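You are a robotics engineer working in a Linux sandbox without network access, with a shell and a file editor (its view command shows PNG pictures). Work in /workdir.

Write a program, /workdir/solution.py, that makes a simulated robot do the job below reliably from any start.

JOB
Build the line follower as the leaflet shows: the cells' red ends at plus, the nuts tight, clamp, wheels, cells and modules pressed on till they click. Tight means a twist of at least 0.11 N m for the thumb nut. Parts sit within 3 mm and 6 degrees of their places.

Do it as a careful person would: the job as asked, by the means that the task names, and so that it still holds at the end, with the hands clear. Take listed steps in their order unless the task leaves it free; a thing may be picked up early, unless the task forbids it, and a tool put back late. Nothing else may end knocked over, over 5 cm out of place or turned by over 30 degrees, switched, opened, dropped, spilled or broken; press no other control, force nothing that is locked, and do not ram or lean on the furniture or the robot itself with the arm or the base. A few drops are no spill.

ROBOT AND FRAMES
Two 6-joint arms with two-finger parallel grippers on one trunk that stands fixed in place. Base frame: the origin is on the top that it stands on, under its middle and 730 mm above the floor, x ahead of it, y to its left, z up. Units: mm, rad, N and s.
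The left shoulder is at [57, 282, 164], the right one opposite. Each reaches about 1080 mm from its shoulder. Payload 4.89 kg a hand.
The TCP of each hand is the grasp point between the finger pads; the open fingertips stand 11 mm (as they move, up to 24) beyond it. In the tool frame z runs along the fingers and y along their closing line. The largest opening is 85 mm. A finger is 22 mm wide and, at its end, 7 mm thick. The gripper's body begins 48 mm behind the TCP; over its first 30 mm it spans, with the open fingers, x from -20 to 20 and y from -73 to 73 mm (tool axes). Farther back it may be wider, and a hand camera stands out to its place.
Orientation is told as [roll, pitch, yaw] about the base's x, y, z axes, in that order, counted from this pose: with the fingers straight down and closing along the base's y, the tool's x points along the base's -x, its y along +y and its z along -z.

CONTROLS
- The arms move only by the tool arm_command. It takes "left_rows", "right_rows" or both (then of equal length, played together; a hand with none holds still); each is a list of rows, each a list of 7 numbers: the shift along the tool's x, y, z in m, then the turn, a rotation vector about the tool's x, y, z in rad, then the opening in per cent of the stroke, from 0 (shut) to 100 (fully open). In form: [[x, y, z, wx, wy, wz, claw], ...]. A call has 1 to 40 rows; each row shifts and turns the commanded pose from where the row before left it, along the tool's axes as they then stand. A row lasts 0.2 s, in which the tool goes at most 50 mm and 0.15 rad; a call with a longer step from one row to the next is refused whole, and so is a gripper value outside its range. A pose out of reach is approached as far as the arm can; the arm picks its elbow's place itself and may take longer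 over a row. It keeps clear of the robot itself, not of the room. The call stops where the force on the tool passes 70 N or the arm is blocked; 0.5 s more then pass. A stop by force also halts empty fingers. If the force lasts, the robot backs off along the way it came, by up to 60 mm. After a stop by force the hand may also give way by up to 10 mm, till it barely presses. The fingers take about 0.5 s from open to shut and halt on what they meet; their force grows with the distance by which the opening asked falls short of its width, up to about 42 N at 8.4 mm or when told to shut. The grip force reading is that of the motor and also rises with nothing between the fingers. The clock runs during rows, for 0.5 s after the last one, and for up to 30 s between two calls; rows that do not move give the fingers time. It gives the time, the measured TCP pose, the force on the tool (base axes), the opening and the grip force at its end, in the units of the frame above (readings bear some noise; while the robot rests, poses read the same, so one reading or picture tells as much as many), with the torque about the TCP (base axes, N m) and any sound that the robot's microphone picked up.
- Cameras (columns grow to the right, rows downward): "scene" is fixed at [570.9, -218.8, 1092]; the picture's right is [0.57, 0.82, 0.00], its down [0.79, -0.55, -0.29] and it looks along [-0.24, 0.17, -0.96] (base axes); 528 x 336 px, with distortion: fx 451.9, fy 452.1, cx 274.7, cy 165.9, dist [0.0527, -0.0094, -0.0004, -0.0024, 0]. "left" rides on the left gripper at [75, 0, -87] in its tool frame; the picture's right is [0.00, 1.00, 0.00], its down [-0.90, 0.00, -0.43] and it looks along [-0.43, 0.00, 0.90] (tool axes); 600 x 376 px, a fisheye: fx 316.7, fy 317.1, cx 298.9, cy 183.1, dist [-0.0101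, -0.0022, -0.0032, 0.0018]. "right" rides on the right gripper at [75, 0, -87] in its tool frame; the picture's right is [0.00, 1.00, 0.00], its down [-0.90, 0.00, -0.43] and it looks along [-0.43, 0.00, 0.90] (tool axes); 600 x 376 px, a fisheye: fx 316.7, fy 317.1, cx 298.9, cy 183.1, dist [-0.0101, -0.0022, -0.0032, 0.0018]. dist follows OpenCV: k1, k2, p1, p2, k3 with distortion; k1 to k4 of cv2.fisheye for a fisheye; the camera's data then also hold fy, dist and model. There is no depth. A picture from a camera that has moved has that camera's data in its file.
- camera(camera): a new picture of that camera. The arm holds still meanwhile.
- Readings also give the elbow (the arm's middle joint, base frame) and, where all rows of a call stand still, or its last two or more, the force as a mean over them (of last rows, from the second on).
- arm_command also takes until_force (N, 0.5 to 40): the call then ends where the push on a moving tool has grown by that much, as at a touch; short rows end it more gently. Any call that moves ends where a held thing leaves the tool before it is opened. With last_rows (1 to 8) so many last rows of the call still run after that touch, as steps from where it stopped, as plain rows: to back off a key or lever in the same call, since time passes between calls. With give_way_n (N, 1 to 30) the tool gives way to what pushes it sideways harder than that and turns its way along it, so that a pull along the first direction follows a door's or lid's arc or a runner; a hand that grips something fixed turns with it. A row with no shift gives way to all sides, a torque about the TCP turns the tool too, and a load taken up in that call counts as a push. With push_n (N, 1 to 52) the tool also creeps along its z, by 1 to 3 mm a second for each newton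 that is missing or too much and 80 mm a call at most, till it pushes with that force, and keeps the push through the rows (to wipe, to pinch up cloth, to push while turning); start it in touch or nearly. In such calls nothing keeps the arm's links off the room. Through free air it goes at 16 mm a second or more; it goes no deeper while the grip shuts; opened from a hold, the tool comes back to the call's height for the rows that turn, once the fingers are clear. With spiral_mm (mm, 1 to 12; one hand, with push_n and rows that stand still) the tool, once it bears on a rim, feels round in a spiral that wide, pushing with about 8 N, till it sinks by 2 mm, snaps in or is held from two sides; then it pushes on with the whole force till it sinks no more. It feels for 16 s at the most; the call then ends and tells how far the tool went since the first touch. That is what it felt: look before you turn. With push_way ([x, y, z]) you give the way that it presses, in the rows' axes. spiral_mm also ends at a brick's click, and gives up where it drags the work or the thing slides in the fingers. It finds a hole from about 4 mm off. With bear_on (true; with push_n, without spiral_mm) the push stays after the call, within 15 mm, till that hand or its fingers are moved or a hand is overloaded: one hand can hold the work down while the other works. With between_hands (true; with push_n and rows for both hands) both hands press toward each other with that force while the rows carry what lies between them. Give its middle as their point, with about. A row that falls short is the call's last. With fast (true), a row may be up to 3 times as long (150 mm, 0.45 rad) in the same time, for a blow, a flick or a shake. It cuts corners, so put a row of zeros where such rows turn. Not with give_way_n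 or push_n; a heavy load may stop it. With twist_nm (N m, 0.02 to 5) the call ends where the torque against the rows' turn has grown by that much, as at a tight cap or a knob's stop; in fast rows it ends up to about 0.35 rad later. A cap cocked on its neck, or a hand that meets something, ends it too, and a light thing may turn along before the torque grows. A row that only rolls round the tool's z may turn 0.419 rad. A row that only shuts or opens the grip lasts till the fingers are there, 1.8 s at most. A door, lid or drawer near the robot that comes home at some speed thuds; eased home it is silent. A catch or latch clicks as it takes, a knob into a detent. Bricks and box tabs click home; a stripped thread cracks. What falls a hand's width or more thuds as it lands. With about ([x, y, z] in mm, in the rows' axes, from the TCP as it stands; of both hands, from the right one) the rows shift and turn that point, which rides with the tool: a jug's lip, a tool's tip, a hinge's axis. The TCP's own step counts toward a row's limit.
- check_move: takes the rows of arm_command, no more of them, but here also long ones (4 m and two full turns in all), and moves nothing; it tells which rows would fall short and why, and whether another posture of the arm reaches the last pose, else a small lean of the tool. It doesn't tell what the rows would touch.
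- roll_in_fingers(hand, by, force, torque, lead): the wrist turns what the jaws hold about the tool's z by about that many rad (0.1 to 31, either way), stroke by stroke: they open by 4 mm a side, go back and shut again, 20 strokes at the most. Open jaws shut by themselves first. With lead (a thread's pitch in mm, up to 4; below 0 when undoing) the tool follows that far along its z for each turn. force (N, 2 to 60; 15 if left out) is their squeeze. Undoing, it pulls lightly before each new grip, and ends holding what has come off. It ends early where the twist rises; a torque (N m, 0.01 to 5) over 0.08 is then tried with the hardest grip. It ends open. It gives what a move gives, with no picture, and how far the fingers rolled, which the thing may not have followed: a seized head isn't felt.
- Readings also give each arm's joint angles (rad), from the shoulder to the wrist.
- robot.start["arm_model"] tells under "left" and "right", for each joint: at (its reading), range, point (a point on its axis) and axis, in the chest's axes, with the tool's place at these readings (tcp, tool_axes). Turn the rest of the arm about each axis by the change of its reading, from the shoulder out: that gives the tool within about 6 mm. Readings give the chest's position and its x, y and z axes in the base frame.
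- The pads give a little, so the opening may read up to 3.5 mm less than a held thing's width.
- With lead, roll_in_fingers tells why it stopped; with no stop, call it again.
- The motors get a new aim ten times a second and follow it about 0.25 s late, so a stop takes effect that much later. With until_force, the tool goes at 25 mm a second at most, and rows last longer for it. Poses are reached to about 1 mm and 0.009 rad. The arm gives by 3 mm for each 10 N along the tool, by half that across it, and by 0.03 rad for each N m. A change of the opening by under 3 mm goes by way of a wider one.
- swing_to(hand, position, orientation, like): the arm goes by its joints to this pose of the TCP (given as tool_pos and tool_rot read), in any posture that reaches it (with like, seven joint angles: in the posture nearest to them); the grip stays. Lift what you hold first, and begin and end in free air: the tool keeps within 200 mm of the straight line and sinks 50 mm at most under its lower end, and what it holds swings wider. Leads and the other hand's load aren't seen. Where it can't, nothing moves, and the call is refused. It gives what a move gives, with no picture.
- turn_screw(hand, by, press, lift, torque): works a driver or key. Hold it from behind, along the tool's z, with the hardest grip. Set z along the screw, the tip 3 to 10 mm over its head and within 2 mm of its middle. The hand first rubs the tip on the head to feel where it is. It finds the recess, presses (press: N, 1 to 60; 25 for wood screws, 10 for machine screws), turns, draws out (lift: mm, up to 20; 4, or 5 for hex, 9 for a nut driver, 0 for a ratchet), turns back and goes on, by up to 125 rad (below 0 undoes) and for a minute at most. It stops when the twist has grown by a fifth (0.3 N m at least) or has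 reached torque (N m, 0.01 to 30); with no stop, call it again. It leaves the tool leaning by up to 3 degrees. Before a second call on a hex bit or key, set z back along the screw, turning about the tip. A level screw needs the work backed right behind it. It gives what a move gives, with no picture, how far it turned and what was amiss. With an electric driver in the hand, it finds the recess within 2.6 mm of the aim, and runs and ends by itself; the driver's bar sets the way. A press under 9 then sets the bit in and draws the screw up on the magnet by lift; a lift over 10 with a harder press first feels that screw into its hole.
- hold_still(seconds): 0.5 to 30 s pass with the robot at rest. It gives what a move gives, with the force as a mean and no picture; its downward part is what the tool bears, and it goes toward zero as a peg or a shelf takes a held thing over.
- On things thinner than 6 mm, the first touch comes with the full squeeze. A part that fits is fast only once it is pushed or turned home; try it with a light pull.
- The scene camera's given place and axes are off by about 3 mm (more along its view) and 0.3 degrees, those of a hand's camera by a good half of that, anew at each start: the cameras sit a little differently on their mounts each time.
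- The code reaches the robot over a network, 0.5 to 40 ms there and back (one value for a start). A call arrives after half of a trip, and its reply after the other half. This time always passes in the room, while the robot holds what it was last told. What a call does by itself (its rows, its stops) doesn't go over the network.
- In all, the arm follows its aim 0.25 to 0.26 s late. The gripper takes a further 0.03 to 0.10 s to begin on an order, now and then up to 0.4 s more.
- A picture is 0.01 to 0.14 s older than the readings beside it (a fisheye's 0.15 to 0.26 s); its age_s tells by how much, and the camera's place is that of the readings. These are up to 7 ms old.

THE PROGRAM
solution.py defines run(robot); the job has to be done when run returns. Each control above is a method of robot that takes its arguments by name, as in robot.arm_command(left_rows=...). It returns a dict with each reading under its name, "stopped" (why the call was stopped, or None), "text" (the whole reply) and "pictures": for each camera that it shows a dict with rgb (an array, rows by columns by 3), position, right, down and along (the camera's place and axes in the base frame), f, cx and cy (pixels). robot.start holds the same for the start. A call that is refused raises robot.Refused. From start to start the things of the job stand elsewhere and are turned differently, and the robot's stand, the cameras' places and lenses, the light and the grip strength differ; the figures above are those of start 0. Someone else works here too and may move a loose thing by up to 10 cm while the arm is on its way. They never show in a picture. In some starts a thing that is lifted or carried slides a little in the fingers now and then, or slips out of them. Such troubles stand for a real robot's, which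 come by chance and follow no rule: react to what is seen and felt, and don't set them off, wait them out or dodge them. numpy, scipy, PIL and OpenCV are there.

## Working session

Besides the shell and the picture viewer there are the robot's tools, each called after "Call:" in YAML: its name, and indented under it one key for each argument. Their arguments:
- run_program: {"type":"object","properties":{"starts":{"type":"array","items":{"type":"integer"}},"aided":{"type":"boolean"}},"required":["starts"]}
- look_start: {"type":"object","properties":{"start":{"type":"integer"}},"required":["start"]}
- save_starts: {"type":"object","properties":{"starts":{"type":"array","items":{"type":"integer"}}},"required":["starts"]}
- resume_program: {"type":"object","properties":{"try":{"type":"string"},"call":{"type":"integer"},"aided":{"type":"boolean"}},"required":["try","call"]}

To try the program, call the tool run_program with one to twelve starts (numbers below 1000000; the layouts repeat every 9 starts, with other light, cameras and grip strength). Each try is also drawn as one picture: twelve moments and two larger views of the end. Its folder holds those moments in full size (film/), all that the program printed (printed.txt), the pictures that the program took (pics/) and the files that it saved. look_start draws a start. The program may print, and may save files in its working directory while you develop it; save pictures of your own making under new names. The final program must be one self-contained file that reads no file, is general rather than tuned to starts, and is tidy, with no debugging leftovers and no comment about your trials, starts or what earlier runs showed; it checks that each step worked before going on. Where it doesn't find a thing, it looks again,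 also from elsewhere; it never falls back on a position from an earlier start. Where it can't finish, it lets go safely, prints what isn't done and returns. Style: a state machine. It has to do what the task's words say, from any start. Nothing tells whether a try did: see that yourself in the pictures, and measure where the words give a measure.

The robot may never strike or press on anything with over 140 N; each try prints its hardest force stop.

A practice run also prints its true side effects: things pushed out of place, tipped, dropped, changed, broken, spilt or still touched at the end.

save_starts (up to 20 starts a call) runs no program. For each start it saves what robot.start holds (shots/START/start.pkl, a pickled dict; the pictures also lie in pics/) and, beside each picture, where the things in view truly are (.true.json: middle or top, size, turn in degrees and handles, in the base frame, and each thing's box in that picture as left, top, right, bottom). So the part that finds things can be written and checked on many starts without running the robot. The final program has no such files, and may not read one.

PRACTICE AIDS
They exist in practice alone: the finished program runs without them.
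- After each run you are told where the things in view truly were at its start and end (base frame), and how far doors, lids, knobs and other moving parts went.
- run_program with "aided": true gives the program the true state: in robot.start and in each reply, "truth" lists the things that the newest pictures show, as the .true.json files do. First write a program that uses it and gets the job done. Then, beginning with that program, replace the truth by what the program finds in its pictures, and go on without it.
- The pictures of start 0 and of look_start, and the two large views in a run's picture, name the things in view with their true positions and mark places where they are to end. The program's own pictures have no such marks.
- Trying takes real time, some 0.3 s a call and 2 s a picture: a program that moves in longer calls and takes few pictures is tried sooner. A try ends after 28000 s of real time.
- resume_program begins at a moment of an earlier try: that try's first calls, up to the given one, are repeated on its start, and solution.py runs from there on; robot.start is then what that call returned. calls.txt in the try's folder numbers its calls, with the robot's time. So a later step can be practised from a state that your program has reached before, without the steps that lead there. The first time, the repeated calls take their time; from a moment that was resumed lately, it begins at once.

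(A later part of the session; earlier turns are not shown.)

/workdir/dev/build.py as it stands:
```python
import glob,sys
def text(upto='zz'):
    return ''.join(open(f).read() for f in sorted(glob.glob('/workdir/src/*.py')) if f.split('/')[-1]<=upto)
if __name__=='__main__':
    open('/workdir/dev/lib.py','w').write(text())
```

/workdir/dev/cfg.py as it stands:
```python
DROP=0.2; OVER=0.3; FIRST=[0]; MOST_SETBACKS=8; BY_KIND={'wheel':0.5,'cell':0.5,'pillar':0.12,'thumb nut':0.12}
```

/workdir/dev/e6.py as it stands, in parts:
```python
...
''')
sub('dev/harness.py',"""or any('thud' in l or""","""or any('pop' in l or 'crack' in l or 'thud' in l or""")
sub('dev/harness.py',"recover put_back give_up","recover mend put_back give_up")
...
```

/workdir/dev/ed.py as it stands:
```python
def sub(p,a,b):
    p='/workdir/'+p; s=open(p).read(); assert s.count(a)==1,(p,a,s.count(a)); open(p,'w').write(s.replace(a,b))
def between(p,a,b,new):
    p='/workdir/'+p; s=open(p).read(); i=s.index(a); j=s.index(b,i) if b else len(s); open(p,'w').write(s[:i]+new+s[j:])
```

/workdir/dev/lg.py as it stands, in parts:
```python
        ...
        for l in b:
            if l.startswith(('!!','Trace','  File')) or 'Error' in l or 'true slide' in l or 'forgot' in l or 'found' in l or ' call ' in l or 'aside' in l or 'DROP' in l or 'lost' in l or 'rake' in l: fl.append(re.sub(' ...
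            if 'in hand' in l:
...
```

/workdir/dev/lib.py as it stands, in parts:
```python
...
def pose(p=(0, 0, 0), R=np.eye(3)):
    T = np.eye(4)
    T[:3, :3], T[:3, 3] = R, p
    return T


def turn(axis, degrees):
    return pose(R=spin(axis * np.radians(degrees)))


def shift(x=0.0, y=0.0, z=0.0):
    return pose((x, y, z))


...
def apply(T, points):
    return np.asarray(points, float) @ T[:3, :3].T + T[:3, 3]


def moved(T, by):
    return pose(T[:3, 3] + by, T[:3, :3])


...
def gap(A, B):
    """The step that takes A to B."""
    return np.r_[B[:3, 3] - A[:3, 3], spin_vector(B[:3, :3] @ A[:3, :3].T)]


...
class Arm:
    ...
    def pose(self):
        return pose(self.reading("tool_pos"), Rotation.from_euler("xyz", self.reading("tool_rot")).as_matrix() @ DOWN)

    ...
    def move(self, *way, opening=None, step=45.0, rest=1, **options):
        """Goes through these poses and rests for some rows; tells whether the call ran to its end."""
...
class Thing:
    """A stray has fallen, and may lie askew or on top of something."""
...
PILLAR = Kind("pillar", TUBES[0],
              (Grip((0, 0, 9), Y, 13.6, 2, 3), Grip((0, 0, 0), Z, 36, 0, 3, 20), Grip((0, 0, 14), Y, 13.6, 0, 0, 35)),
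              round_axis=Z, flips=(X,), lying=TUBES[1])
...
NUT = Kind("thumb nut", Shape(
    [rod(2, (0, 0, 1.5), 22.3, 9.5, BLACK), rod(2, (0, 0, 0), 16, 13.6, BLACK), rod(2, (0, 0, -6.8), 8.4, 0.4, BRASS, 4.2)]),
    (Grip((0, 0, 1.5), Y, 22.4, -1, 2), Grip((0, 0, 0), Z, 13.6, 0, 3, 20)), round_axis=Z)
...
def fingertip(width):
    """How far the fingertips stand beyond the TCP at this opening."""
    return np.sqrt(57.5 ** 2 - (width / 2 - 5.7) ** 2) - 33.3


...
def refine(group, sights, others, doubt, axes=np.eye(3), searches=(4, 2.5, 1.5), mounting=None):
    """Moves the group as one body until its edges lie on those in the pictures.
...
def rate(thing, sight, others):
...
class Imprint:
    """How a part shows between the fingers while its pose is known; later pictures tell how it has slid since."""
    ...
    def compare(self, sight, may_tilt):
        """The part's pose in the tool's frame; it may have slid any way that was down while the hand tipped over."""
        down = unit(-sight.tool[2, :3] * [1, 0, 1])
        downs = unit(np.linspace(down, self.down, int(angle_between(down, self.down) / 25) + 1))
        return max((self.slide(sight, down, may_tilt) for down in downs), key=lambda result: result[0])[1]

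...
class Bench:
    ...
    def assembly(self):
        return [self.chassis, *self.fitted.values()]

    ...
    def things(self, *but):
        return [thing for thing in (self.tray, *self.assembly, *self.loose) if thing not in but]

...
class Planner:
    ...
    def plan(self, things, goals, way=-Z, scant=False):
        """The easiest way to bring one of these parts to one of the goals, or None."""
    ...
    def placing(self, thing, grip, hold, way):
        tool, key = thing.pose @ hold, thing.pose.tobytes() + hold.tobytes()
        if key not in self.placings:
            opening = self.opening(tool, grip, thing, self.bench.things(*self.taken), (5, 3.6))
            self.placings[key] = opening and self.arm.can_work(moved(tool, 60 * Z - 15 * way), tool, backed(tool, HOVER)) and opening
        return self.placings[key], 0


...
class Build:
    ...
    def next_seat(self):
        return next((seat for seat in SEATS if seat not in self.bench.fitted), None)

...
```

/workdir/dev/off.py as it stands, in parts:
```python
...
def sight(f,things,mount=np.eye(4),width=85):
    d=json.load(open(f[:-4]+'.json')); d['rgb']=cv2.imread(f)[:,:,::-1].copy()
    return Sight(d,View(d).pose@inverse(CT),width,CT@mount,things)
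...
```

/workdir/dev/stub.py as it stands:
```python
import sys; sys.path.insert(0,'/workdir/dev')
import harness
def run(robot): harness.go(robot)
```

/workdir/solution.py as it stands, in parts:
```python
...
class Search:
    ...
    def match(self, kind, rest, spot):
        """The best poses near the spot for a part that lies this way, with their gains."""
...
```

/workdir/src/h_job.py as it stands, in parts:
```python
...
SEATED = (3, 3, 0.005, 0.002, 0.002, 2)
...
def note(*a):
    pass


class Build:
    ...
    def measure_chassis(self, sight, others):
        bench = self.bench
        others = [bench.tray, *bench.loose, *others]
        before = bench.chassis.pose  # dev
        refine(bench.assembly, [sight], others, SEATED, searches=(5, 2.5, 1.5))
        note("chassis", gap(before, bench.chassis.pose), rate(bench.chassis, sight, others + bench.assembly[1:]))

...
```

```bash
cd /workdir/dev; cat > e11.py <<'E'
from ed import *
between('src/h_job.py','    def measure_chassis(','    # The states','''    def measure_chassis(self, sight, others):
        """Follows the chassis within the play of its stand; tells whether it is still there."""
        bench = self.bench
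        others = [bench.tray, *bench.loose, *others]
        before = bench.chassis.pose  # dev
        refine(bench.assembly, [sight], others, SEATED, searches=(5, 2.5, 1.5))
        rating = rate(bench.chassis, sight, others + bench.assembly[1:])
        note("chassis", gap(before, bench.chassis.pose), rating)
        return rating.seen < 0.45 or rating.edges > 0.17

    def measure_held(self, sight):
        """Follows the part between the fingers; tells whether it has slid by more than a little."""
        held = self.held
        poses = held.pose, self.imprint.compare(sight, may_tilt=held.kind not in (PILLAR, NUT))
        note("in hand", gap(*poses))
        if np.linalg.norm(gap(*poses) * [1, 1, 1, 30, 30, 30]) <= 2:
            held.pose = poses[1]
            return False
        unmoved, slid = (rate(Thing(held.kind, sight.tool @ T), sight, self.bench.things()) for T in poses)
        note("  slid", unmoved, slid)
        if slid.gain < 0.95 * unmoved.gain:
            return False
        held.pose = poses[1]
        self.imprint = Imprint(sight, held, self.plan.grip.point)
        return True

''')
between('src/h_job.py','        expected, held.pose = held.pose, self.imprint','            if not self.planner.placing(part','''        slid = self.measure_held(sight)
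        if not self.measure_chassis(sight, [Thing(held.kind, arm.pose @ held.pose)]):
            print("carry: the chassis has left its stand")
            return self.give_up
        if slid:
            part = Thing(held.kind, self.bench.chassis.pose @ self.goal)
''')
E
python e11.py; sed -n '/def carry/,/def centre_on_nut/p' ../src/h_job.py; grep -B3 -A3 "a pose is out of reach" ../runs/0[23]*/log.txt | grep '!!' | cut -c1-100
```

```text
    def carry(self):
        """Brings the part near its place, with room for it to have slid, and measures it and the chassis in one picture."""
        arm, held, plan = self.arm, self.held, self.plan
        home, way, engage = self.way_in()
        short = moved(home, (SAG + 8) * Z - way * engage - way * [22, 22, 0])
        if np.linalg.norm(np.cross(gap(arm.aim, short)[:3], way)) > 8:
            self.travel(short)
        else:
            arm.move(short, step=10, rest=3)
        sight = self.look()
        self.check_grip()
        slid = self.measure_held(sight)
        if not self.measure_chassis(sight, [Thing(held.kind, arm.pose @ held.pose)]):
            print("carry: the chassis has left its stand")
            return self.give_up
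        if slid:
            part = Thing(held.kind, self.bench.chassis.pose @ self.goal)
            if not self.planner.placing(part, plan.grip, inverse(held.pose), way)[0]:
                if plan.seat:
                    raise Trouble(f"the {held.kind.name} has slid too far in the fingers")
                askew = pose(part.place, (home @ held.pose)[:3, :3])
                self.goal = inverse(self.bench.chassis.pose) @ grounded(held.kind, askew, lowest(held.kind, part.pose))
        return self.insert

    def insert(self):
        """Feels the part into its place and presses it home."""
        arm, plan, seat = self.arm, self.plan, self.plan.seat
        home, way, engage = self.way_in()
        push, probes = (seat.push, seat.probes) if seat else (0, ())
        clicks, insist = arm.clicks, self.misses > 0 and not probes
        if probes:
            home = moved(home, probes[self.misses])

        def left():
            return gap(arm.pose, home)[:3] @ way

        def is_home(slack=2):
            return arm.clicks > clicks or left() < slack and not push

        def press(force, **options):
            for _ in range(4):
                before = left()
                rows = 3 + int(max(before - 3, 0) / 2)
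                arm.move(rest=rows, push_n=force, push_way=(arm.pose[:3, :3].T @ way).tolist(), **options)
                note("  press", force, *options, left(), gap(home, arm.pose), arm.force, arm.clicks - clicks)
                bears = not push and left() < 1 and -arm.force @ way > 2
                if arm.clicks > clicks or options or bears or before - left() < 1 or left() < -5:
                    break

        if not plan.fallen_in:
            ready = moved(home, -way * (engage + 3.5))
            self.feel_way(ready, f"the {self.held.kind.name} met something short of its place")
            arm.settle(ready)
        arm.move(moved(arm.aim, way * (left() + 0.5)), step=2, until_force=5)
        note("  touch", left(), gap(home, arm.pose), arm.force, arm.clicks - clicks)
        if arm.clicks == clicks:
            self.check_grip()
        press(10 if push else 5)
        if seat and not is_home(seat.slack) and left() > engage - 2.5 and insist:
            press(max(push, 8), spiral_mm=3)
        if seat and not is_home() and (left() < engage - 4 or insist):
            press(push or 12)
        if arm.clicks == clicks:
            self.check_grip()
        if is_home(seat.slack if seat else 20) or plan.fallen_in and left() < 2.5:
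            return self.tighten if seat and seat.kind is NUT else self.release
        arm.move(moved(arm.aim, -way * max(engage + 6 - left(), 3)), step=5, rest=2)
        self.misses, plan.fallen_in = self.misses + 1, False
        if self.misses == (len(probes) or MOST_MISSES):
            raise Trouble(f"the {self.held.kind.name} does not go into its place")
        return self.carry

    def centre_on_nut(self, height):
../runs/039_start79/log.txt:!! inspect: a pose is out of reach
```

```bash
cd /workdir/dev; cat > e12.py <<'E'
from ed import *
sub('dev/harness.py',"""            if 'truth' in robot.start: ref[0]=truth_in_tool(b.plan.thing.place)
""","""            if 'truth' in robot.start: ref[0]=truth_in_tool(b.plan.thing.place)
            if b.next_seat() not in slid and not b.plan.fallen_in and rng.random()<getattr(cfg,'SLIDE',0):
                arm,t=b.arm,b.plan.thing; top=apply(t.pose,t.kind.shape.skin)[:,2].max(); tip=(arm.pose@[0,0,fingertip(arm.width),1])[2]
                d=rng.uniform(2,max(min(top-tip-2,{'cell':8,'wheel':13}.get(t.kind.name,17)),3)); a=rng.normal(0,2.5)*(t.kind not in(PILLAR,NUT))
                arm.move(opening=min(arm.width+6,85)); arm.move(moved(arm.aim,d*Z)@shift(z=18)@turn(Y,a)@shift(z=-18),rest=2); arm.move(opening=0,rest=2)
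                note('SLIDE',t.kind.name,d,a,arm.width)
            slid.add(b.next_seat())
""")
sub('dev/harness.py',"dropped=set();","dropped=set(); slid=set();")
sub('dev/lg.py',"or 'rake' in l","or 'SLIDE' in l")
E
python e12.py; echo "DROP=0; OVER=0.3; FIRST=[0]; MOST_SETBACKS=8; BY_KIND={}; SLIDE=0.8" > cfg.py; python final.py stub; python -c "import harness"
```

```text
(no output)
```

Call:
run_program:
  starts: [84,85,86,87]
  aided: true

```text
start 84: the program ran to its end; ended at 1197 s after 718 calls; force stops 0; side effects: none; picture: runs/040_start84/film.png
truly, at the start (base frame, mm): drive motor middle [203.0, -171.0, 20.0], turned 135.0 degrees; drive motor middle [482.0, 108.0, 20.0], turned 135.0 degrees; top deck middle [81.0, -209.0, 17.0], turned 45.0 degrees; deck pillar middle [173.0, -350.0, 27.0], turned 45.0 degrees; deck pillar middle [210.0, -313.0, 27.0], turned 45.0 degrees; deck pillar middle [247.0, -276.0, 27.0], turned 45.0 degrees; deck pillar middle [284.0, -240.0, 27.0], turned 45.0 degrees; motor clamp middle [468.0, 281.0, 14.0], turned 45.0 degrees; drive wheel middle [125.0, -100.0, 37.0], turned 135.0 degrees; drive wheel middle [411.0, 186.0, 37.0], turned 135.0 degrees; robot cell middle [508.0, 242.0, 18.0], turned 45.0 degrees; robot cell middle [547.0, 203.0, 18.0], turned -135.0 degrees; line sensor middle [336.0, -187.0, 15.0], turned 45.0 degrees; thumb nut middle [562.0, 18.0, 16.0], turned 45.0 degrees; thumb nut middle [599.0, 54.0, 16.0], turned 45.0 degrees; thumb nut middle [636.0, 91.0, 16.0], turned 45.0 degrees
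truly, at the end (base frame, mm): drive motor middle [279.0, -23.0, 39.0], turned 135.0 degrees; drive motor middle [335.0, 32.0, 39.0], turned 135.0 degrees; top deck middle [328.0, -17.0, 71.0], turned 45.0 degrees; deck pillar middle [404.0, -46.0, 46.0], turned 67.0 degrees; deck pillar middle [356.0, -94.0, 46.0], turned 43.0 degrees; motor clamp middle [308.0, 4.0, 56.0], turned 45.0 degrees; drive wheel middle [253.0, -21.0, 39.0], turned 135.0 degrees; drive wheel middle [334.0, 58.0, 39.0], turned 135.0 degrees; robot cell middle [344.0, -33.0, 39.0], turned 45.0 degrees; robot cell middle [366.0, -55.0, 39.0], turned 45.0 degrees; line sensor middle [398.0, -87.0, 34.0], turned 45.0 degrees; thumb nut middle [301.0, 59.0, 75.0], turned 41.0 degrees; thumb nut middle [252.0, 11.0, 75.0], turned 39.0 degrees; thumb nut middle [357.0, -94.0, 75.0], turned 4.0 degrees; thumb nut middle [405.0, -46.0, 75.0], turned 18.0 degrees; robot controller middle [328.0, -17.0, 79.0], turned 44.0 degrees
grasp: the thumb nut is not between the fingers
The line follower is built.

start 85: the program ran to its end; ended at 1285 s after 765 calls; force stops 0; side effects: none; picture: runs/040_start85/film.png
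truly, at the start (base frame, mm): drive motor middle [203.0, -171.0, 20.0], turned 135.0 degrees; drive motor middle [482.0, 108.0, 20.0], turned 135.0 degrees; top deck middle [81.0, -209.0, 17.0], turned 45.0 degrees; deck pillar middle [173.0, -350.0, 27.0], turned 45.0 degrees; deck pillar middle [210.0, -313.0, 27.0], turned 45.0 degrees; deck pillar middle [247.0, -276.0, 27.0], turned 45.0 degrees; deck pillar middle [284.0, -240.0, 27.0], turned 45.0 degrees; motor clamp middle [468.0, 281.0, 14.0], turned 45.0 degrees; drive wheel middle [125.0, -100.0, 37.0], turned 135.0 degrees; drive wheel middle [411.0, 186.0, 37.0], turned 135.0 degrees; robot cell middle [508.0, 242.0, 18.0], turned 45.0 degrees; robot cell middle [547.0, 203.0, 18.0], turned -135.0 degrees; line sensor middle [336.0, -187.0, 15.0], turned 45.0 degrees; thumb nut middle [562.0, 18.0, 16.0], turned 45.0 degrees; thumb nut middle [599.0, 54.0, 16.0], turned 45.0 degrees; thumb nut middle [636.0, 91.0, 16.0], turned 45.0 degrees
truly, at the end (base frame, mm): drive motor middle [279.0, -25.0, 39.0], turned 136.0 degrees; drive motor middle [335.0, 31.0, 39.0], turned 136.0 degrees; top deck middle [329.0, -19.0, 71.0], turned 46.0 degrees; deck pillar middle [405.0, -46.0, 46.0], turned 65.0 degrees; deck pillar middle [358.0, -95.0, 46.0], turned 43.0 degrees; motor clamp middle [307.0, 3.0, 56.0], turned 45.0 degrees; drive wheel middle [254.0, -24.0, 39.0], turned 136.0 degrees; drive wheel middle [333.0, 57.0, 39.0], turned 136.0 degrees; robot cell middle [344.0, -33.0, 39.0], turned 46.0 degrees; robot cell middle [366.0, -55.0, 39.0], turned 45.0 degrees; line sensor middle [399.0, -87.0, 34.0], turned 46.0 degrees; thumb nut middle [252.0, 9.0, 75.0], turned 40.0 degrees; thumb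 nut middle [358.0, -94.0, 75.0], turned 3.0 degrees; thumb nut middle [405.0, -46.0, 75.0], turned 19.0 degrees; thumb nut middle [300.0, 58.0, 75.0], turned 37.0 degrees; robot controller middle [329.0, -19.0, 79.0], turned 46.0 degrees
grasp: the cell slipped out
insert: the pillar met something short of its place
The line follower is built.

start 86: the program ran to its end; ended at 1273 s after 742 calls; force stops 0; side effects: none; picture: runs/040_start86/film.png
truly, at the start (base frame, mm): drive motor middle [274.0, -100.0, 20.0], turned 135.0 degrees; drive motor middle [553.0, 179.0, 20.0], turned 135.0 degrees; top deck middle [152.0, -138.0, 17.0], turned 45.0 degrees; deck pillar middle [244.0, -279.0, 27.0], turned 45.0 degrees; deck pillar middle [281.0, -243.0, 27.0], turned 45.0 degrees; deck pillar middle [317.0, -206.0, 27.0], turned 45.0 degrees; deck pillar middle [354.0, -169.0, 27.0], turned 45.0 degrees; motor clamp middle [539.0, 352.0, 14.0], turned 45.0 degrees; drive wheel middle [196.0, -30.0, 37.0], turned 135.0 degrees; drive wheel middle [482.0, 257.0, 37.0], turned 135.0 degrees; robot cell middle [578.0, 313.0, 18.0], turned 45.0 degrees; robot cell middle [617.0, 274.0, 18.0], turned -135.0 degrees; line sensor middle [407.0, -117.0, 15.0], turned 45.0 degrees; thumb nut middle [633.0, 88.0, 16.0], turned 45.0 degrees; thumb nut middle [670.0, 125.0, 16.0], turned 45.0 degrees; thumb nut middle [706.0, 162.0, 16.0], turned 45.0 degrees
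truly, at the end (base frame, mm): drive motor middle [350.0, 48.0, 39.0], turned 135.0 degrees; drive motor middle [406.0, 103.0, 39.0], turned 135.0 degrees; top deck middle [399.0, 53.0, 71.0], turned 45.0 degrees; deck pillar middle [475.0, 25.0, 46.0], turned 48.0 degrees; deck pillar middle [427.0, -23.0, 46.0], turned 46.0 degrees; deck pillar middle [372.0, 130.0, 46.0], turned 37.0 degrees; motor clamp middle [378.0, 75.0, 56.0], turned 44.0 degrees; drive wheel middle [324.0, 50.0, 39.0], turned 134.0 degrees; drive wheel middle [405.0, 129.0, 39.0], turned 135.0 degrees; robot cell middle [415.0, 38.0, 40.0], turned 44.0 degrees; robot cell middle [437.0, 16.0, 40.0], turned 44.0 degrees; line sensor middle [468.0, -16.0, 34.0], turned 45.0 degrees; thumb nut middle [372.0, 130.0, 75.0], turned 35.0 degrees; thumb nut middle [476.0, 25.0, 75.0], turned 19.0 degrees; thumb nut middle [323.0, 82.0, 75.0], turned 42.0 degrees; thumb nut middle [427.0, -23.0, 75.0], turned -105.0 degrees
grasp: the controller slipped out
The line follower is built.

start 87: the program ran to its end; ended at 1916 s after 1056 calls; force stops 0; side effects: none; picture: runs/040_start87/film.png
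truly, at the start (base frame, mm): drive motor middle [203.0, -171.0, 20.0], turned 135.0 degrees; drive motor middle [482.0, 108.0, 20.0], turned 135.0 degrees; top deck middle [81.0, -209.0, 17.0], turned 45.0 degrees; deck pillar middle [173.0, -350.0, 27.0], turned 45.0 degrees; deck pillar middle [210.0, -313.0, 27.0], turned 45.0 degrees; deck pillar middle [247.0, -276.0, 27.0], turned 45.0 degrees; deck pillar middle [284.0, -240.0, 27.0], turned 45.0 degrees; motor clamp middle [468.0, 281.0, 14.0], turned 45.0 degrees; drive wheel middle [125.0, -100.0, 37.0], turned 135.0 degrees; drive wheel middle [411.0, 186.0, 37.0], turned 135.0 degrees; robot cell middle [508.0, 242.0, 18.0], turned 45.0 degrees; robot cell middle [547.0, 203.0, 18.0], turned -135.0 degrees; line sensor middle [336.0, -187.0, 15.0], turned 45.0 degrees; thumb nut middle [562.0, 18.0, 16.0], turned 45.0 degrees; thumb nut middle [599.0, 54.0, 16.0], turned 45.0 degrees; thumb nut middle [636.0, 91.0, 16.0], turned 45.0 degrees
truly, at the end (base frame, mm): drive motor middle [279.0, -25.0, 39.0], turned 135.0 degrees; drive motor middle [333.0, 31.0, 39.0], turned 135.0 degrees; top deck middle [328.0, -18.0, 71.0], turned 45.0 degrees; deck pillar middle [404.0, -45.0, 46.0], turned 58.0 degrees; deck pillar middle [357.0, -94.0, 46.0], turned 47.0 degrees; deck pillar middle [299.0, 59.0, 46.0], turned -137.0 degrees; motor clamp middle [307.0, 3.0, 56.0], turned 46.0 degrees; drive wheel middle [253.0, -23.0, 39.0], turned 135.0 degrees; drive wheel middle [331.0, 57.0, 39.0], turned 136.0 degrees; robot cell middle [344.0, -33.0, 39.0], turned 46.0 degrees; robot cell middle [366.0, -55.0, 39.0], turned 46.0 degrees; line sensor middle [398.0, -87.0, 34.0], turned 46.0 degrees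; thumb nut middle [251.0, 10.0, 75.0], turned 53.0 degrees; thumb nut middle [405.0, -46.0, 75.0], turned 9.0 degrees; thumb nut middle [357.0, -94.0, 75.0], turned 10.0 degrees; thumb nut middle [299.0, 58.0, 75.0], turned 20.0 degrees
grasp: the cell slipped out
tighten: the nut is not on its stud
choose: there is no way to take the thumb nut 1
carry: the thumb nut slipped out
insert: the sonar slipped out
The line follower is built.
```

```bash
cd /workdir; cp dev/solution_v2.py solution.py; cat > dev/t70.py <<'E'
"""forced slides: what was made, what was seen, how the insertion went"""
import glob,re,sys,numpy as np
n=0
for f in sorted(glob.glob('/workdir/runs/%03d_start*/log.txt'%int(sys.argv[1]))):
    for b in open(f).read().split('SLIDE ')[1:]:
        b=b.split('\nchoose')[0]; m=re.match(r'(\D+) (\S+) (\S+) (\S+)',b); d,a=float(m[2]),float(m[3]); n+=1
        H=[np.array(x.split(),float) for x in re.findall(r'in hand \[(.*?)\]',b)]; S=re.findall(r'slid s\S+ (.*g(\S+)) s\S+ (.*g(\S+))',b)
        T=re.findall(r'touch (\S+)',b); E=re.findall('!! (.*)',b); I=re.findall('imprint (.*)',b)
        veto=[s for s in S if float(s[3])<0.95*float(s[1])]
        if not H or abs(np.linalg.norm(H[0][:3])-d)>1.8 or abs(H[0][4]+a)>2.5 or len(T)!=1 or [e for e in E if 'built' not in e] or veto:
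            print(f.split('/')[-2][-3:],m[1],d,a,'seen',[h[[0,2,4]].tolist() for h in H],I[:1],'VETO %s'%(veto[0][::2],) if veto else '',T,E)
print(n)
E
python dev/t70.py 40
```

```text
t84 motor 4.3 -3.7 seen [[0.0, 6.4, 3.3]] ['0.16 0.56 0.67']  ['2.9'] []
t84 pillar 3.3 0.0 seen [[0.0, 0.0, 0.0]] ['0.10 0.33']  ['3.1'] []
t84 pillar 2.4 0.0 seen [[0.0, 0.0, 0.0]] ['0.62 0.67']  ['1.3'] []
t84 motor driver 6.6 -1.2 seen [[-0.3, 8.8, 0.0]] ['0.30 0.61 0.60']  ['3.5'] []
t84 controller 8.6 -3.6 seen [[0.2, 11.8, 0.0]] ['0.06 0.62 0.61']  ['-0.1'] []
t85 wheel 11.6 1.4 seen [[0.1, 9.6, -1.8]] ['0.16 0.78 0.80']  ['8.2'] []
t85 cell 2.2 0.7 seen [] []  [] ['grasp: the cell slipped out']
t85 pillar 9.7 -0.0 seen [[0.0, 0.0, 0.0], [-0.1, 10.7, 0.0]] ['-0.03 0.32']  ['-0.4'] ['insert: the pillar met something short of its place']
t85 pillar 2.1 -0.0 seen [[0.0, 0.0, 0.0]] ['0.19 0.35']  ['2.0'] []
t85 pillar 2.7 0.0 seen [[0.0, 0.0, 0.0]] ['0.63 0.63']  ['1.9'] []
t85 motor driver 5.7 3.4 seen [[-0.1, 8.7, 0.0]] ['0.28 0.58 0.57']  ['2.2'] []
t86 motor 2.8 -0.3 seen [[0.3, 2.2, 0.0], [0.0, 0.0, 0.0]] ['0.29 0.61 0.61']  ['5.5', '4.5'] []
t86 pillar 6.9 0.0 seen [[0.0, 0.0, 0.0]] ['0.10 0.31']  ['6.2'] []
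t86 thumb nut 2.7 -0.0 seen [[-0.3, 4.5, 0.0]] ['0.03 1.02']  ['3.2'] []
t86 controller 14.9 -3.4 seen [] []  [] ['grasp: the controller slipped out']
t87 cell 7.0 -7.7 seen [] []  [] ['grasp: the cell slipped out']
t87 pillar 4.2 -0.0 seen [[0.0, 0.0, 0.0]] ['0.05 0.34']  ['3.5'] []
t87 pillar 6.1 0.0 seen [[0.0, 0.0, 0.0]] ['0.13 0.50']  ['5.6'] []
t87 pillar 6.5 -0.0 seen [[-4.9, 7.8, 0.0]] ['0.71 0.82']  ['0.6'] []
t87 thumb nut 4.0 0.0 seen [[-0.3, 5.2, 0.0]] ['0.00 1.15']  ['4.3'] ['tighten: the nut is not on its stud']
t87 thumb nut 4.5 -0.0 seen [[-0.3, 3.0, 0.0], [0.0, 0.0, 0.0]] ['0.44 1.04']  ['5.3', '5.6'] ['carry: the thumb nut slipped out']
t87 sonar 13.6 2.3 seen [[-0.4, 12.7, 0.0]] ['0.23 0.63 0.63']  ['8.1'] ['insert: the sonar slipped out']
t87 motor driver 6.2 -3.5 seen [[0.0, 9.2, 0.0], [0.0, 0.0, 0.0]] ['0.20 0.62 0.62']  ['6.2', '6.1'] []
67
```

```bash
cd /workdir/dev; echo "DROP=0.15; OVER=0.0; FIRST=[0]; MOST_SETBACKS=8; BY_KIND={'wheel':0.3,'cell':0.4,'pillar':0.1,'thumb nut':0.1,'top deck':0.4}; SLIDE=0.45" > cfg.py; python - <<'E'
from ed import *
sub('dev/harness.py',"""            slid.add(b.next_seat())
""","""                slid.add(b.next_seat())
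""")
E
python final.py stub
```

```text
(no output)
```

Call:
run_program:
  starts: [78,88,89,90,91,92,93,94]
  aided: true

```text
start 78: the program ran to its end; ended at 1425 s after 817 calls; force stops 0; side effects: none; picture: runs/041_start78/film.png
truly, at the start (base frame, mm): drive motor middle [203.0, -171.0, 20.0], turned 135.0 degrees; drive motor middle [482.0, 108.0, 20.0], turned 135.0 degrees; top deck middle [81.0, -209.0, 17.0], turned 45.0 degrees; deck pillar middle [173.0, -350.0, 27.0], turned 45.0 degrees; deck pillar middle [210.0, -313.0, 27.0], turned 45.0 degrees; deck pillar middle [247.0, -276.0, 27.0], turned 45.0 degrees; deck pillar middle [284.0, -240.0, 27.0], turned 45.0 degrees; motor clamp middle [468.0, 281.0, 14.0], turned 45.0 degrees; drive wheel middle [125.0, -100.0, 37.0], turned 135.0 degrees; drive wheel middle [411.0, 186.0, 37.0], turned 135.0 degrees; robot cell middle [508.0, 242.0, 18.0], turned 45.0 degrees; robot cell middle [547.0, 203.0, 18.0], turned -135.0 degrees; line sensor middle [336.0, -187.0, 15.0], turned 45.0 degrees; thumb nut middle [562.0, 18.0, 16.0], turned 45.0 degrees; thumb nut middle [599.0, 54.0, 16.0], turned 45.0 degrees; thumb nut middle [636.0, 91.0, 16.0], turned 45.0 degrees
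truly, at the end (base frame, mm): drive motor middle [278.0, -23.0, 39.0], turned 134.0 degrees; drive motor middle [334.0, 32.0, 39.0], turned 135.0 degrees; top deck middle [328.0, -17.0, 71.0], turned 45.0 degrees; deck pillar middle [404.0, -46.0, 46.0], turned 46.0 degrees; deck pillar middle [356.0, -93.0, 46.0], turned 20.0 degrees; motor clamp middle [307.0, 4.0, 56.0], turned 45.0 degrees; drive wheel middle [253.0, -21.0, 39.0], turned 134.0 degrees; drive wheel middle [333.0, 58.0, 39.0], turned 135.0 degrees; robot cell middle [344.0, -33.0, 39.0], turned 45.0 degrees; robot cell middle [365.0, -55.0, 39.0], turned 45.0 degrees; line sensor middle [397.0, -87.0, 34.0], turned 45.0 degrees; thumb nut middle [356.0, -94.0, 75.0], turned 9.0 degrees; thumb nut middle [300.0, 59.0, 75.0], turned 21.0 degrees; thumb nut middle [252.0, 11.0, 75.0], turned 42.0 degrees; thumb nut middle [404.0, -46.0, 75.0], turned 17.0 degrees; robot controller middle [328.0, -17.0, 79.0], turned 45.0 degrees
carry: the cell slipped out
carry: the pillar slipped out
insert: the thumb nut slipped out
carry: the sonar slipped out
The line follower is built.

start 88: the program ran to its end; ended at 1581 s after 878 calls; force stops 0; side effects: none; picture: runs/041_start88/film.png
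truly, at the start (base frame, mm): drive motor middle [203.0, -171.0, 20.0], turned 135.0 degrees; drive motor middle [482.0, 108.0, 20.0], turned 135.0 degrees; top deck middle [81.0, -209.0, 17.0], turned 45.0 degrees; deck pillar middle [173.0, -350.0, 27.0], turned 45.0 degrees; deck pillar middle [210.0, -313.0, 27.0], turned 45.0 degrees; deck pillar middle [247.0, -276.0, 27.0], turned 45.0 degrees; deck pillar middle [284.0, -240.0, 27.0], turned 45.0 degrees; motor clamp middle [468.0, 281.0, 14.0], turned 45.0 degrees; drive wheel middle [125.0, -100.0, 37.0], turned 135.0 degrees; drive wheel middle [411.0, 186.0, 37.0], turned 135.0 degrees; robot cell middle [508.0, 242.0, 18.0], turned 45.0 degrees; robot cell middle [547.0, 203.0, 18.0], turned -135.0 degrees; line sensor middle [336.0, -187.0, 15.0], turned 45.0 degrees; thumb nut middle [562.0, 18.0, 16.0], turned 45.0 degrees; thumb nut middle [599.0, 54.0, 16.0], turned 45.0 degrees; thumb nut middle [636.0, 91.0, 16.0], turned 45.0 degrees
truly, at the end (base frame, mm): drive motor middle [279.0, -24.0, 39.0], turned 135.0 degrees; drive motor middle [335.0, 31.0, 39.0], turned 135.0 degrees; top deck middle [328.0, -18.0, 71.0], turned 45.0 degrees; deck pillar middle [405.0, -47.0, 46.0], turned 68.0 degrees; deck pillar middle [357.0, -95.0, 46.0], turned 111.0 degrees; motor clamp middle [307.0, 3.0, 56.0], turned 45.0 degrees; drive wheel middle [253.0, -23.0, 39.0], turned 135.0 degrees; drive wheel middle [334.0, 57.0, 39.0], turned 136.0 degrees; robot cell middle [344.0, -34.0, 39.0], turned 46.0 degrees; robot cell middle [366.0, -56.0, 40.0], turned 45.0 degrees; line sensor middle [398.0, -87.0, 34.0], turned 45.0 degrees; thumb nut middle [357.0, -95.0, 75.0], turned 9.0 degrees;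 thumb nut middle [300.0, 58.0, 75.0], turned 29.0 degrees; thumb nut middle [405.0, -46.0, 75.0], turned 7.0 degrees; thumb nut middle [252.0, 10.0, 75.0], turned 46.0 degrees; robot controller middle [328.0, -18.0, 79.0], turned 45.0 degrees
carry: the wheel slipped out
carry: the arm did not get there
insert: the wheel slipped out
grasp: the cell slipped out
carry: the pillar slipped out
carry: the pillar slipped out
carry: the controller slipped out
The line follower is built.

start 89: the program ran to its end; ended at 1798 s after 1029 calls; force stops 0; side effects: none; picture: runs/041_start89/film.png
truly, at the start (base frame, mm): drive motor middle [203.0, -171.0, 20.0], turned 135.0 degrees; drive motor middle [482.0, 108.0, 20.0], turned 135.0 degrees; top deck middle [81.0, -209.0, 17.0], turned 45.0 degrees; deck pillar middle [173.0, -350.0, 27.0], turned 45.0 degrees; deck pillar middle [210.0, -313.0, 27.0], turned 45.0 degrees; deck pillar middle [247.0, -276.0, 27.0], turned 45.0 degrees; deck pillar middle [284.0, -240.0, 27.0], turned 45.0 degrees; motor clamp middle [468.0, 281.0, 14.0], turned 45.0 degrees; drive wheel middle [125.0, -100.0, 37.0], turned 135.0 degrees; drive wheel middle [411.0, 186.0, 37.0], turned 135.0 degrees; robot cell middle [508.0, 242.0, 18.0], turned 45.0 degrees; robot cell middle [547.0, 203.0, 18.0], turned -135.0 degrees; line sensor middle [336.0, -187.0, 15.0], turned 45.0 degrees; thumb nut middle [562.0, 18.0, 16.0], turned 45.0 degrees; thumb nut middle [599.0, 54.0, 16.0], turned 45.0 degrees; thumb nut middle [636.0, 91.0, 16.0], turned 45.0 degrees
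truly, at the end (base frame, mm): drive motor middle [280.0, -25.0, 39.0], turned 136.0 degrees; drive motor middle [334.0, 32.0, 39.0], turned 136.0 degrees; top deck middle [329.0, -18.0, 71.0], turned 46.0 degrees; deck pillar middle [405.0, -45.0, 46.0], turned 69.0 degrees; deck pillar middle [358.0, -93.0, 46.0], turned 45.0 degrees; motor clamp middle [307.0, 3.0, 56.0], turned 46.0 degrees; drive wheel middle [254.0, -23.0, 39.0], turned 136.0 degrees; drive wheel middle [332.0, 58.0, 39.0], turned 136.0 degrees; robot cell middle [345.0, -33.0, 40.0], turned 46.0 degrees; robot cell middle [367.0, -55.0, 40.0], turned 46.0 degrees; line sensor middle [399.0, -86.0, 34.0], turned 46.0 degrees; thumb nut middle [358.0, -94.0, 75.0], turned 92.0 degrees; thumb nut middle [252.0, 10.0, 75.0], turned 49.0 degrees; thumb nut middle [300.0, 58.0, 75.0], turned 25.0 degrees; thumb nut middle [406.0, -45.0, 75.0], turned 16.0 degrees; robot controller middle [329.0, -18.0, 79.0], turned 46.0 degrees
carry: the wheel slipped out
carry: the wheel slipped out
carry: the line sensor slipped out
grasp: the cell slipped out
carry: the cell slipped out
grasp: the thumb nut is not between the fingers
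carry: the motor driver slipped out
choose: there is no way to take the motor driver
The line follower is built.

start 90: the program ran to its end; ended at 1463 s after 793 calls; force stops 1, the hardest at 70 N; side effects: none; picture: runs/041_start90/film.png
truly, at the start (base frame, mm): drive motor middle [203.0, -171.0, 20.0], turned 135.0 degrees; drive motor middle [482.0, 108.0, 20.0], turned 135.0 degrees; top deck middle [81.0, -209.0, 17.0], turned 45.0 degrees; deck pillar middle [173.0, -350.0, 27.0], turned 45.0 degrees; deck pillar middle [210.0, -313.0, 27.0], turned 45.0 degrees; deck pillar middle [247.0, -276.0, 27.0], turned 45.0 degrees; deck pillar middle [284.0, -240.0, 27.0], turned 45.0 degrees; motor clamp middle [468.0, 281.0, 14.0], turned 45.0 degrees; drive wheel middle [125.0, -100.0, 37.0], turned 135.0 degrees; drive wheel middle [411.0, 186.0, 37.0], turned 135.0 degrees; robot cell middle [508.0, 242.0, 18.0], turned 45.0 degrees; robot cell middle [547.0, 203.0, 18.0], turned -135.0 degrees; line sensor middle [336.0, -187.0, 15.0], turned 45.0 degrees; thumb nut middle [562.0, 18.0, 16.0], turned 45.0 degrees; thumb nut middle [599.0, 54.0, 16.0], turned 45.0 degrees; thumb nut middle [636.0, 91.0, 16.0], turned 45.0 degrees
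truly, at the end (base frame, mm): drive motor middle [279.0, -24.0, 39.0], turned 135.0 degrees; drive motor middle [335.0, 33.0, 39.0], turned 135.0 degrees; top deck middle [329.0, -17.0, 71.0], turned 45.0 degrees; deck pillar middle [404.0, -45.0, 46.0], turned 65.0 degrees; deck pillar middle [357.0, -94.0, 46.0], turned 22.0 degrees; motor clamp middle [307.0, 4.0, 56.0], turned 45.0 degrees; drive wheel middle [254.0, -22.0, 39.0], turned 135.0 degrees; drive wheel middle [333.0, 58.0, 39.0], turned 135.0 degrees; robot cell middle [344.0, -33.0, 39.0], turned 45.0 degrees; robot cell middle [366.0, -55.0, 40.0], turned 45.0 degrees; line sensor middle [398.0, -86.0, 34.0], turned 45.0 degrees; thumb nut middle [252.0, 11.0, 75.0], turned 111.0 degrees; thumb nut middle [300.0, 59.0, 75.0], turned 22.0 degrees; thumb nut middle [357.0, -93.0, 75.0], turned 2.0 degrees; thumb nut middle [405.0, -45.0, 75.0], turned 6.0 degrees; robot controller middle [329.0, -17.0, 79.0], turned 45.0 degrees
carry: the wheel slipped out
carry: the line sensor slipped out
grasp: the cell slipped out
carry: the top deck slipped out
grasp: the thumb nut slipped out
The line follower is built.

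start 91: the program ran to its end; ended at 762 s after 492 calls; force stops 0; side effects: none; picture: runs/041_start91/film.png
truly, at the start (base frame, mm): drive motor middle [203.0, -171.0, 20.0], turned 135.0 degrees; drive motor middle [482.0, 108.0, 20.0], turned 135.0 degrees; top deck middle [81.0, -209.0, 17.0], turned 45.0 degrees; deck pillar middle [173.0, -350.0, 27.0], turned 45.0 degrees; deck pillar middle [210.0, -313.0, 27.0], turned 45.0 degrees; deck pillar middle [247.0, -276.0, 27.0], turned 45.0 degrees; deck pillar middle [284.0, -240.0, 27.0], turned 45.0 degrees; motor clamp middle [468.0, 281.0, 14.0], turned 45.0 degrees; drive wheel middle [125.0, -100.0, 37.0], turned 135.0 degrees; drive wheel middle [411.0, 186.0, 37.0], turned 135.0 degrees; robot cell middle [508.0, 242.0, 18.0], turned 45.0 degrees; robot cell middle [547.0, 203.0, 18.0], turned -135.0 degrees; line sensor middle [336.0, -187.0, 15.0], turned 45.0 degrees; thumb nut middle [562.0, 18.0, 16.0], turned 45.0 degrees; thumb nut middle [599.0, 54.0, 16.0], turned 45.0 degrees; thumb nut middle [636.0, 91.0, 16.0], turned 45.0 degrees
truly, at the end (base frame, mm): drive motor middle [280.0, -23.0, 39.0], turned 135.0 degrees; drive motor middle [336.0, 32.0, 39.0], turned 135.0 degrees; top deck middle [81.0, -209.0, 17.0], turned 45.0 degrees; deck pillar middle [257.0, -101.0, 27.0], turned 44.0 degrees; deck pillar middle [358.0, -94.0, 46.0], turned 22.0 degrees; deck pillar middle [253.0, 11.0, 46.0], turned 73.0 degrees; motor clamp middle [308.0, 4.0, 56.0], turned 45.0 degrees; drive wheel middle [254.0, -21.0, 39.0], turned 135.0 degrees; drive wheel middle [334.0, 58.0, 39.0], turned 135.0 degrees; robot cell middle [345.0, -33.0, 39.0], turned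 45.0 degrees; robot cell middle [367.0, -55.0, 39.0], turned 45.0 degrees; line sensor middle [398.0, -87.0, 34.0], turned 45.0 degrees; thumb nut middle [562.0, 18.0, 16.0], turned 45.0 degrees; thumb nut middle [599.0, 54.0, 16.0], turned 45.0 degrees; thumb nut middle [636.0, 91.0, 16.0], turned 45.0 degrees; thumb nut middle [673.0, 128.0, 16.0], turned 45.0 degrees
carry: the motor slipped out
carry: the wheel slipped out
carry: the cell slipped out
grasp: the cell slipped out
insert: the pillar met something short of its place
insert: the pillar met something short of its place
insert: the pillar met something short of its place
insert: the pillar met something short of its place
insert: the pillar met something short of its place
insert: the pillar met something short of its place
insert: the pillar met something short of its place
insert: the pillar met something short of its place
insert: the pillar met something short of its place
insert: the pillar met something short of its place
insert: the pillar met something short of its place
Not done: pillar 4, top deck, thumb nut 1, thumb nut 2, thumb nut 3, thumb nut 4, sonar, motor driver, controller

start 92: the program ran to its end; ended at 1588 s after 889 calls; force stops 0; side effects: none; picture: runs/041_start92/film.png
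truly, at the start (base frame, mm): drive motor middle [274.0, -100.0, 20.0], turned 135.0 degrees; drive motor middle [553.0, 179.0, 20.0], turned 135.0 degrees; top deck middle [152.0, -138.0, 17.0], turned 45.0 degrees; deck pillar middle [244.0, -279.0, 27.0], turned 45.0 degrees; deck pillar middle [281.0, -243.0, 27.0], turned 45.0 degrees; deck pillar middle [317.0, -206.0, 27.0], turned 45.0 degrees; deck pillar middle [354.0, -169.0, 27.0], turned 45.0 degrees; motor clamp middle [539.0, 352.0, 14.0], turned 45.0 degrees; drive wheel middle [196.0, -30.0, 37.0], turned 135.0 degrees; drive wheel middle [482.0, 257.0, 37.0], turned 135.0 degrees; robot cell middle [578.0, 313.0, 18.0], turned 45.0 degrees; robot cell middle [617.0, 274.0, 18.0], turned -135.0 degrees; line sensor middle [407.0, -117.0, 15.0], turned 45.0 degrees; thumb nut middle [633.0, 88.0, 16.0], turned 45.0 degrees; thumb nut middle [670.0, 125.0, 16.0], turned 45.0 degrees; thumb nut middle [706.0, 162.0, 16.0], turned 45.0 degrees
truly, at the end (base frame, mm): drive motor middle [350.0, 47.0, 39.0], turned 135.0 degrees; drive motor middle [405.0, 103.0, 39.0], turned 135.0 degrees; top deck middle [399.0, 53.0, 71.0], turned 45.0 degrees; deck pillar middle [476.0, 24.0, 46.0], turned 46.0 degrees; deck pillar middle [427.0, -23.0, 46.0], turned 40.0 degrees; deck pillar middle [371.0, 130.0, 46.0], turned 45.0 degrees; deck pillar middle [323.0, 81.0, 46.0], turned 69.0 degrees; motor clamp middle [378.0, 74.0, 56.0], turned 45.0 degrees; drive wheel middle [324.0, 49.0, 39.0], turned 135.0 degrees; drive wheel middle [403.0, 128.0, 39.0], turned 135.0 degrees; robot cell middle [415.0, 38.0, 39.0], turned 45.0 degrees; robot cell middle [436.0, 16.0, 40.0], turned 44.0 degrees;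 line sensor middle [468.0, -16.0, 34.0], turned 45.0 degrees; thumb nut middle [323.0, 81.0, 75.0], turned 41.0 degrees; thumb nut middle [475.0, 25.0, 75.0], turned 23.0 degrees; thumb nut middle [371.0, 130.0, 75.0], turned 41.0 degrees
insert: the motor slipped out
carry: the wheel slipped out
grasp: the cell slipped out
carry: the cell slipped out
carry: the top deck slipped out
grasp: the top deck slipped out
The line follower is built.

start 93: the program ran to its end; ended at 1478 s after 835 calls; force stops 0; side effects: none; picture: runs/041_start93/film.png
truly, at the start (base frame, mm): drive motor middle [203.0, -171.0, 20.0], turned 135.0 degrees; drive motor middle [482.0, 108.0, 20.0], turned 135.0 degrees; top deck middle [81.0, -209.0, 17.0], turned 45.0 degrees; deck pillar middle [173.0, -350.0, 27.0], turned 45.0 degrees; deck pillar middle [210.0, -313.0, 27.0], turned 45.0 degrees; deck pillar middle [247.0, -276.0, 27.0], turned 45.0 degrees; deck pillar middle [284.0, -240.0, 27.0], turned 45.0 degrees; motor clamp middle [468.0, 281.0, 14.0], turned 45.0 degrees; drive wheel middle [125.0, -100.0, 37.0], turned 135.0 degrees; drive wheel middle [411.0, 186.0, 37.0], turned 135.0 degrees; robot cell middle [508.0, 242.0, 18.0], turned 45.0 degrees; robot cell middle [547.0, 203.0, 18.0], turned -135.0 degrees; line sensor middle [336.0, -187.0, 15.0], turned 45.0 degrees; thumb nut middle [562.0, 18.0, 16.0], turned 45.0 degrees; thumb nut middle [599.0, 54.0, 16.0], turned 45.0 degrees; thumb nut middle [636.0, 91.0, 16.0], turned 45.0 degrees
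truly, at the end (base frame, mm): drive motor middle [279.0, -24.0, 39.0], turned 135.0 degrees; drive motor middle [334.0, 32.0, 39.0], turned 135.0 degrees; top deck middle [328.0, -18.0, 71.0], turned 45.0 degrees; deck pillar middle [405.0, -46.0, 46.0], turned 68.0 degrees; deck pillar middle [357.0, -93.0, 46.0], turned 43.0 degrees; motor clamp middle [307.0, 3.0, 56.0], turned 45.0 degrees; drive wheel middle [253.0, -23.0, 39.0], turned 135.0 degrees; drive wheel middle [332.0, 58.0, 39.0], turned 136.0 degrees; robot cell middle [344.0, -33.0, 39.0], turned 45.0 degrees; robot cell middle [366.0, -55.0, 39.0], turned 45.0 degrees; line sensor middle [398.0, -87.0, 34.0], turned 45.0 degrees; thumb nut middle [252.0, 10.0, 75.0], turned 47.0 degrees; thumb nut middle [405.0, -46.0, 75.0], turned -32.0 degrees; thumb nut middle [300.0, 58.0, 75.0], turned 45.0 degrees; thumb nut middle [357.0, -94.0, 75.0], turned 108.0 degrees; robot controller middle [328.0, -18.0, 79.0], turned 45.0 degrees
carry: the clamp slipped out
carry: the cell slipped out
grasp: the cell slipped out
carry: the cell slipped out
grasp: the thumb nut slipped out
grasp: the thumb nut is not between the fingers
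carry: the thumb nut slipped out
The line follower is built.

start 94: the program ran to its end; ended at 1420 s after 799 calls; force stops 0; side effects: none; picture: runs/041_start94/film.png
truly, at the start (base frame, mm): drive motor middle [203.0, -171.0, 20.0], turned 135.0 degrees; drive motor middle [482.0, 108.0, 20.0], turned 135.0 degrees; top deck middle [81.0, -209.0, 17.0], turned 45.0 degrees; deck pillar middle [173.0, -350.0, 27.0], turned 45.0 degrees; deck pillar middle [210.0, -313.0, 27.0], turned 45.0 degrees; deck pillar middle [247.0, -276.0, 27.0], turned 45.0 degrees; deck pillar middle [284.0, -240.0, 27.0], turned 45.0 degrees; motor clamp middle [468.0, 281.0, 14.0], turned 45.0 degrees; drive wheel middle [125.0, -100.0, 37.0], turned 135.0 degrees; drive wheel middle [411.0, 186.0, 37.0], turned 135.0 degrees; robot cell middle [508.0, 242.0, 18.0], turned 45.0 degrees; robot cell middle [547.0, 203.0, 18.0], turned -135.0 degrees; line sensor middle [336.0, -187.0, 15.0], turned 45.0 degrees; thumb nut middle [562.0, 18.0, 16.0], turned 45.0 degrees; thumb nut middle [599.0, 54.0, 16.0], turned 45.0 degrees; thumb nut middle [636.0, 91.0, 16.0], turned 45.0 degrees
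truly, at the end (base frame, mm): drive motor middle [279.0, -24.0, 39.0], turned 135.0 degrees; drive motor middle [334.0, 32.0, 39.0], turned 135.0 degrees; top deck middle [328.0, -18.0, 71.0], turned 45.0 degrees; deck pillar middle [404.0, -45.0, 46.0], turned 70.0 degrees; deck pillar middle [356.0, -94.0, 46.0], turned 23.0 degrees; deck pillar middle [300.0, 59.0, 46.0], turned -136.0 degrees; motor clamp middle [307.0, 4.0, 56.0], turned -135.0 degrees; drive wheel middle [253.0, -22.0, 39.0], turned 135.0 degrees; drive wheel middle [333.0, 58.0, 39.0], turned 135.0 degrees; robot cell middle [344.0, -33.0, 39.0], turned 45.0 degrees; robot cell middle [366.0, -55.0, 39.0], turned 45.0 degrees; line sensor middle [398.0, -87.0, 34.0], turned 45.0 degrees; thumb nut middle [252.0, 11.0, 75.0], turned 48.0 degrees; thumb nut middle [357.0, -94.0, 75.0], turned 129.0 degrees; thumb nut middle [405.0, -46.0, 75.0], turned 12.0 degrees; thumb nut middle [300.0, 59.0, 75.0], turned 52.0 degrees
carry: the clamp slipped out
grasp: the cell slipped out
carry: the thumb nut slipped out
inspect: the thumb nut 4 is not in its place
carry: the motor driver slipped out
The line follower is built.
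```

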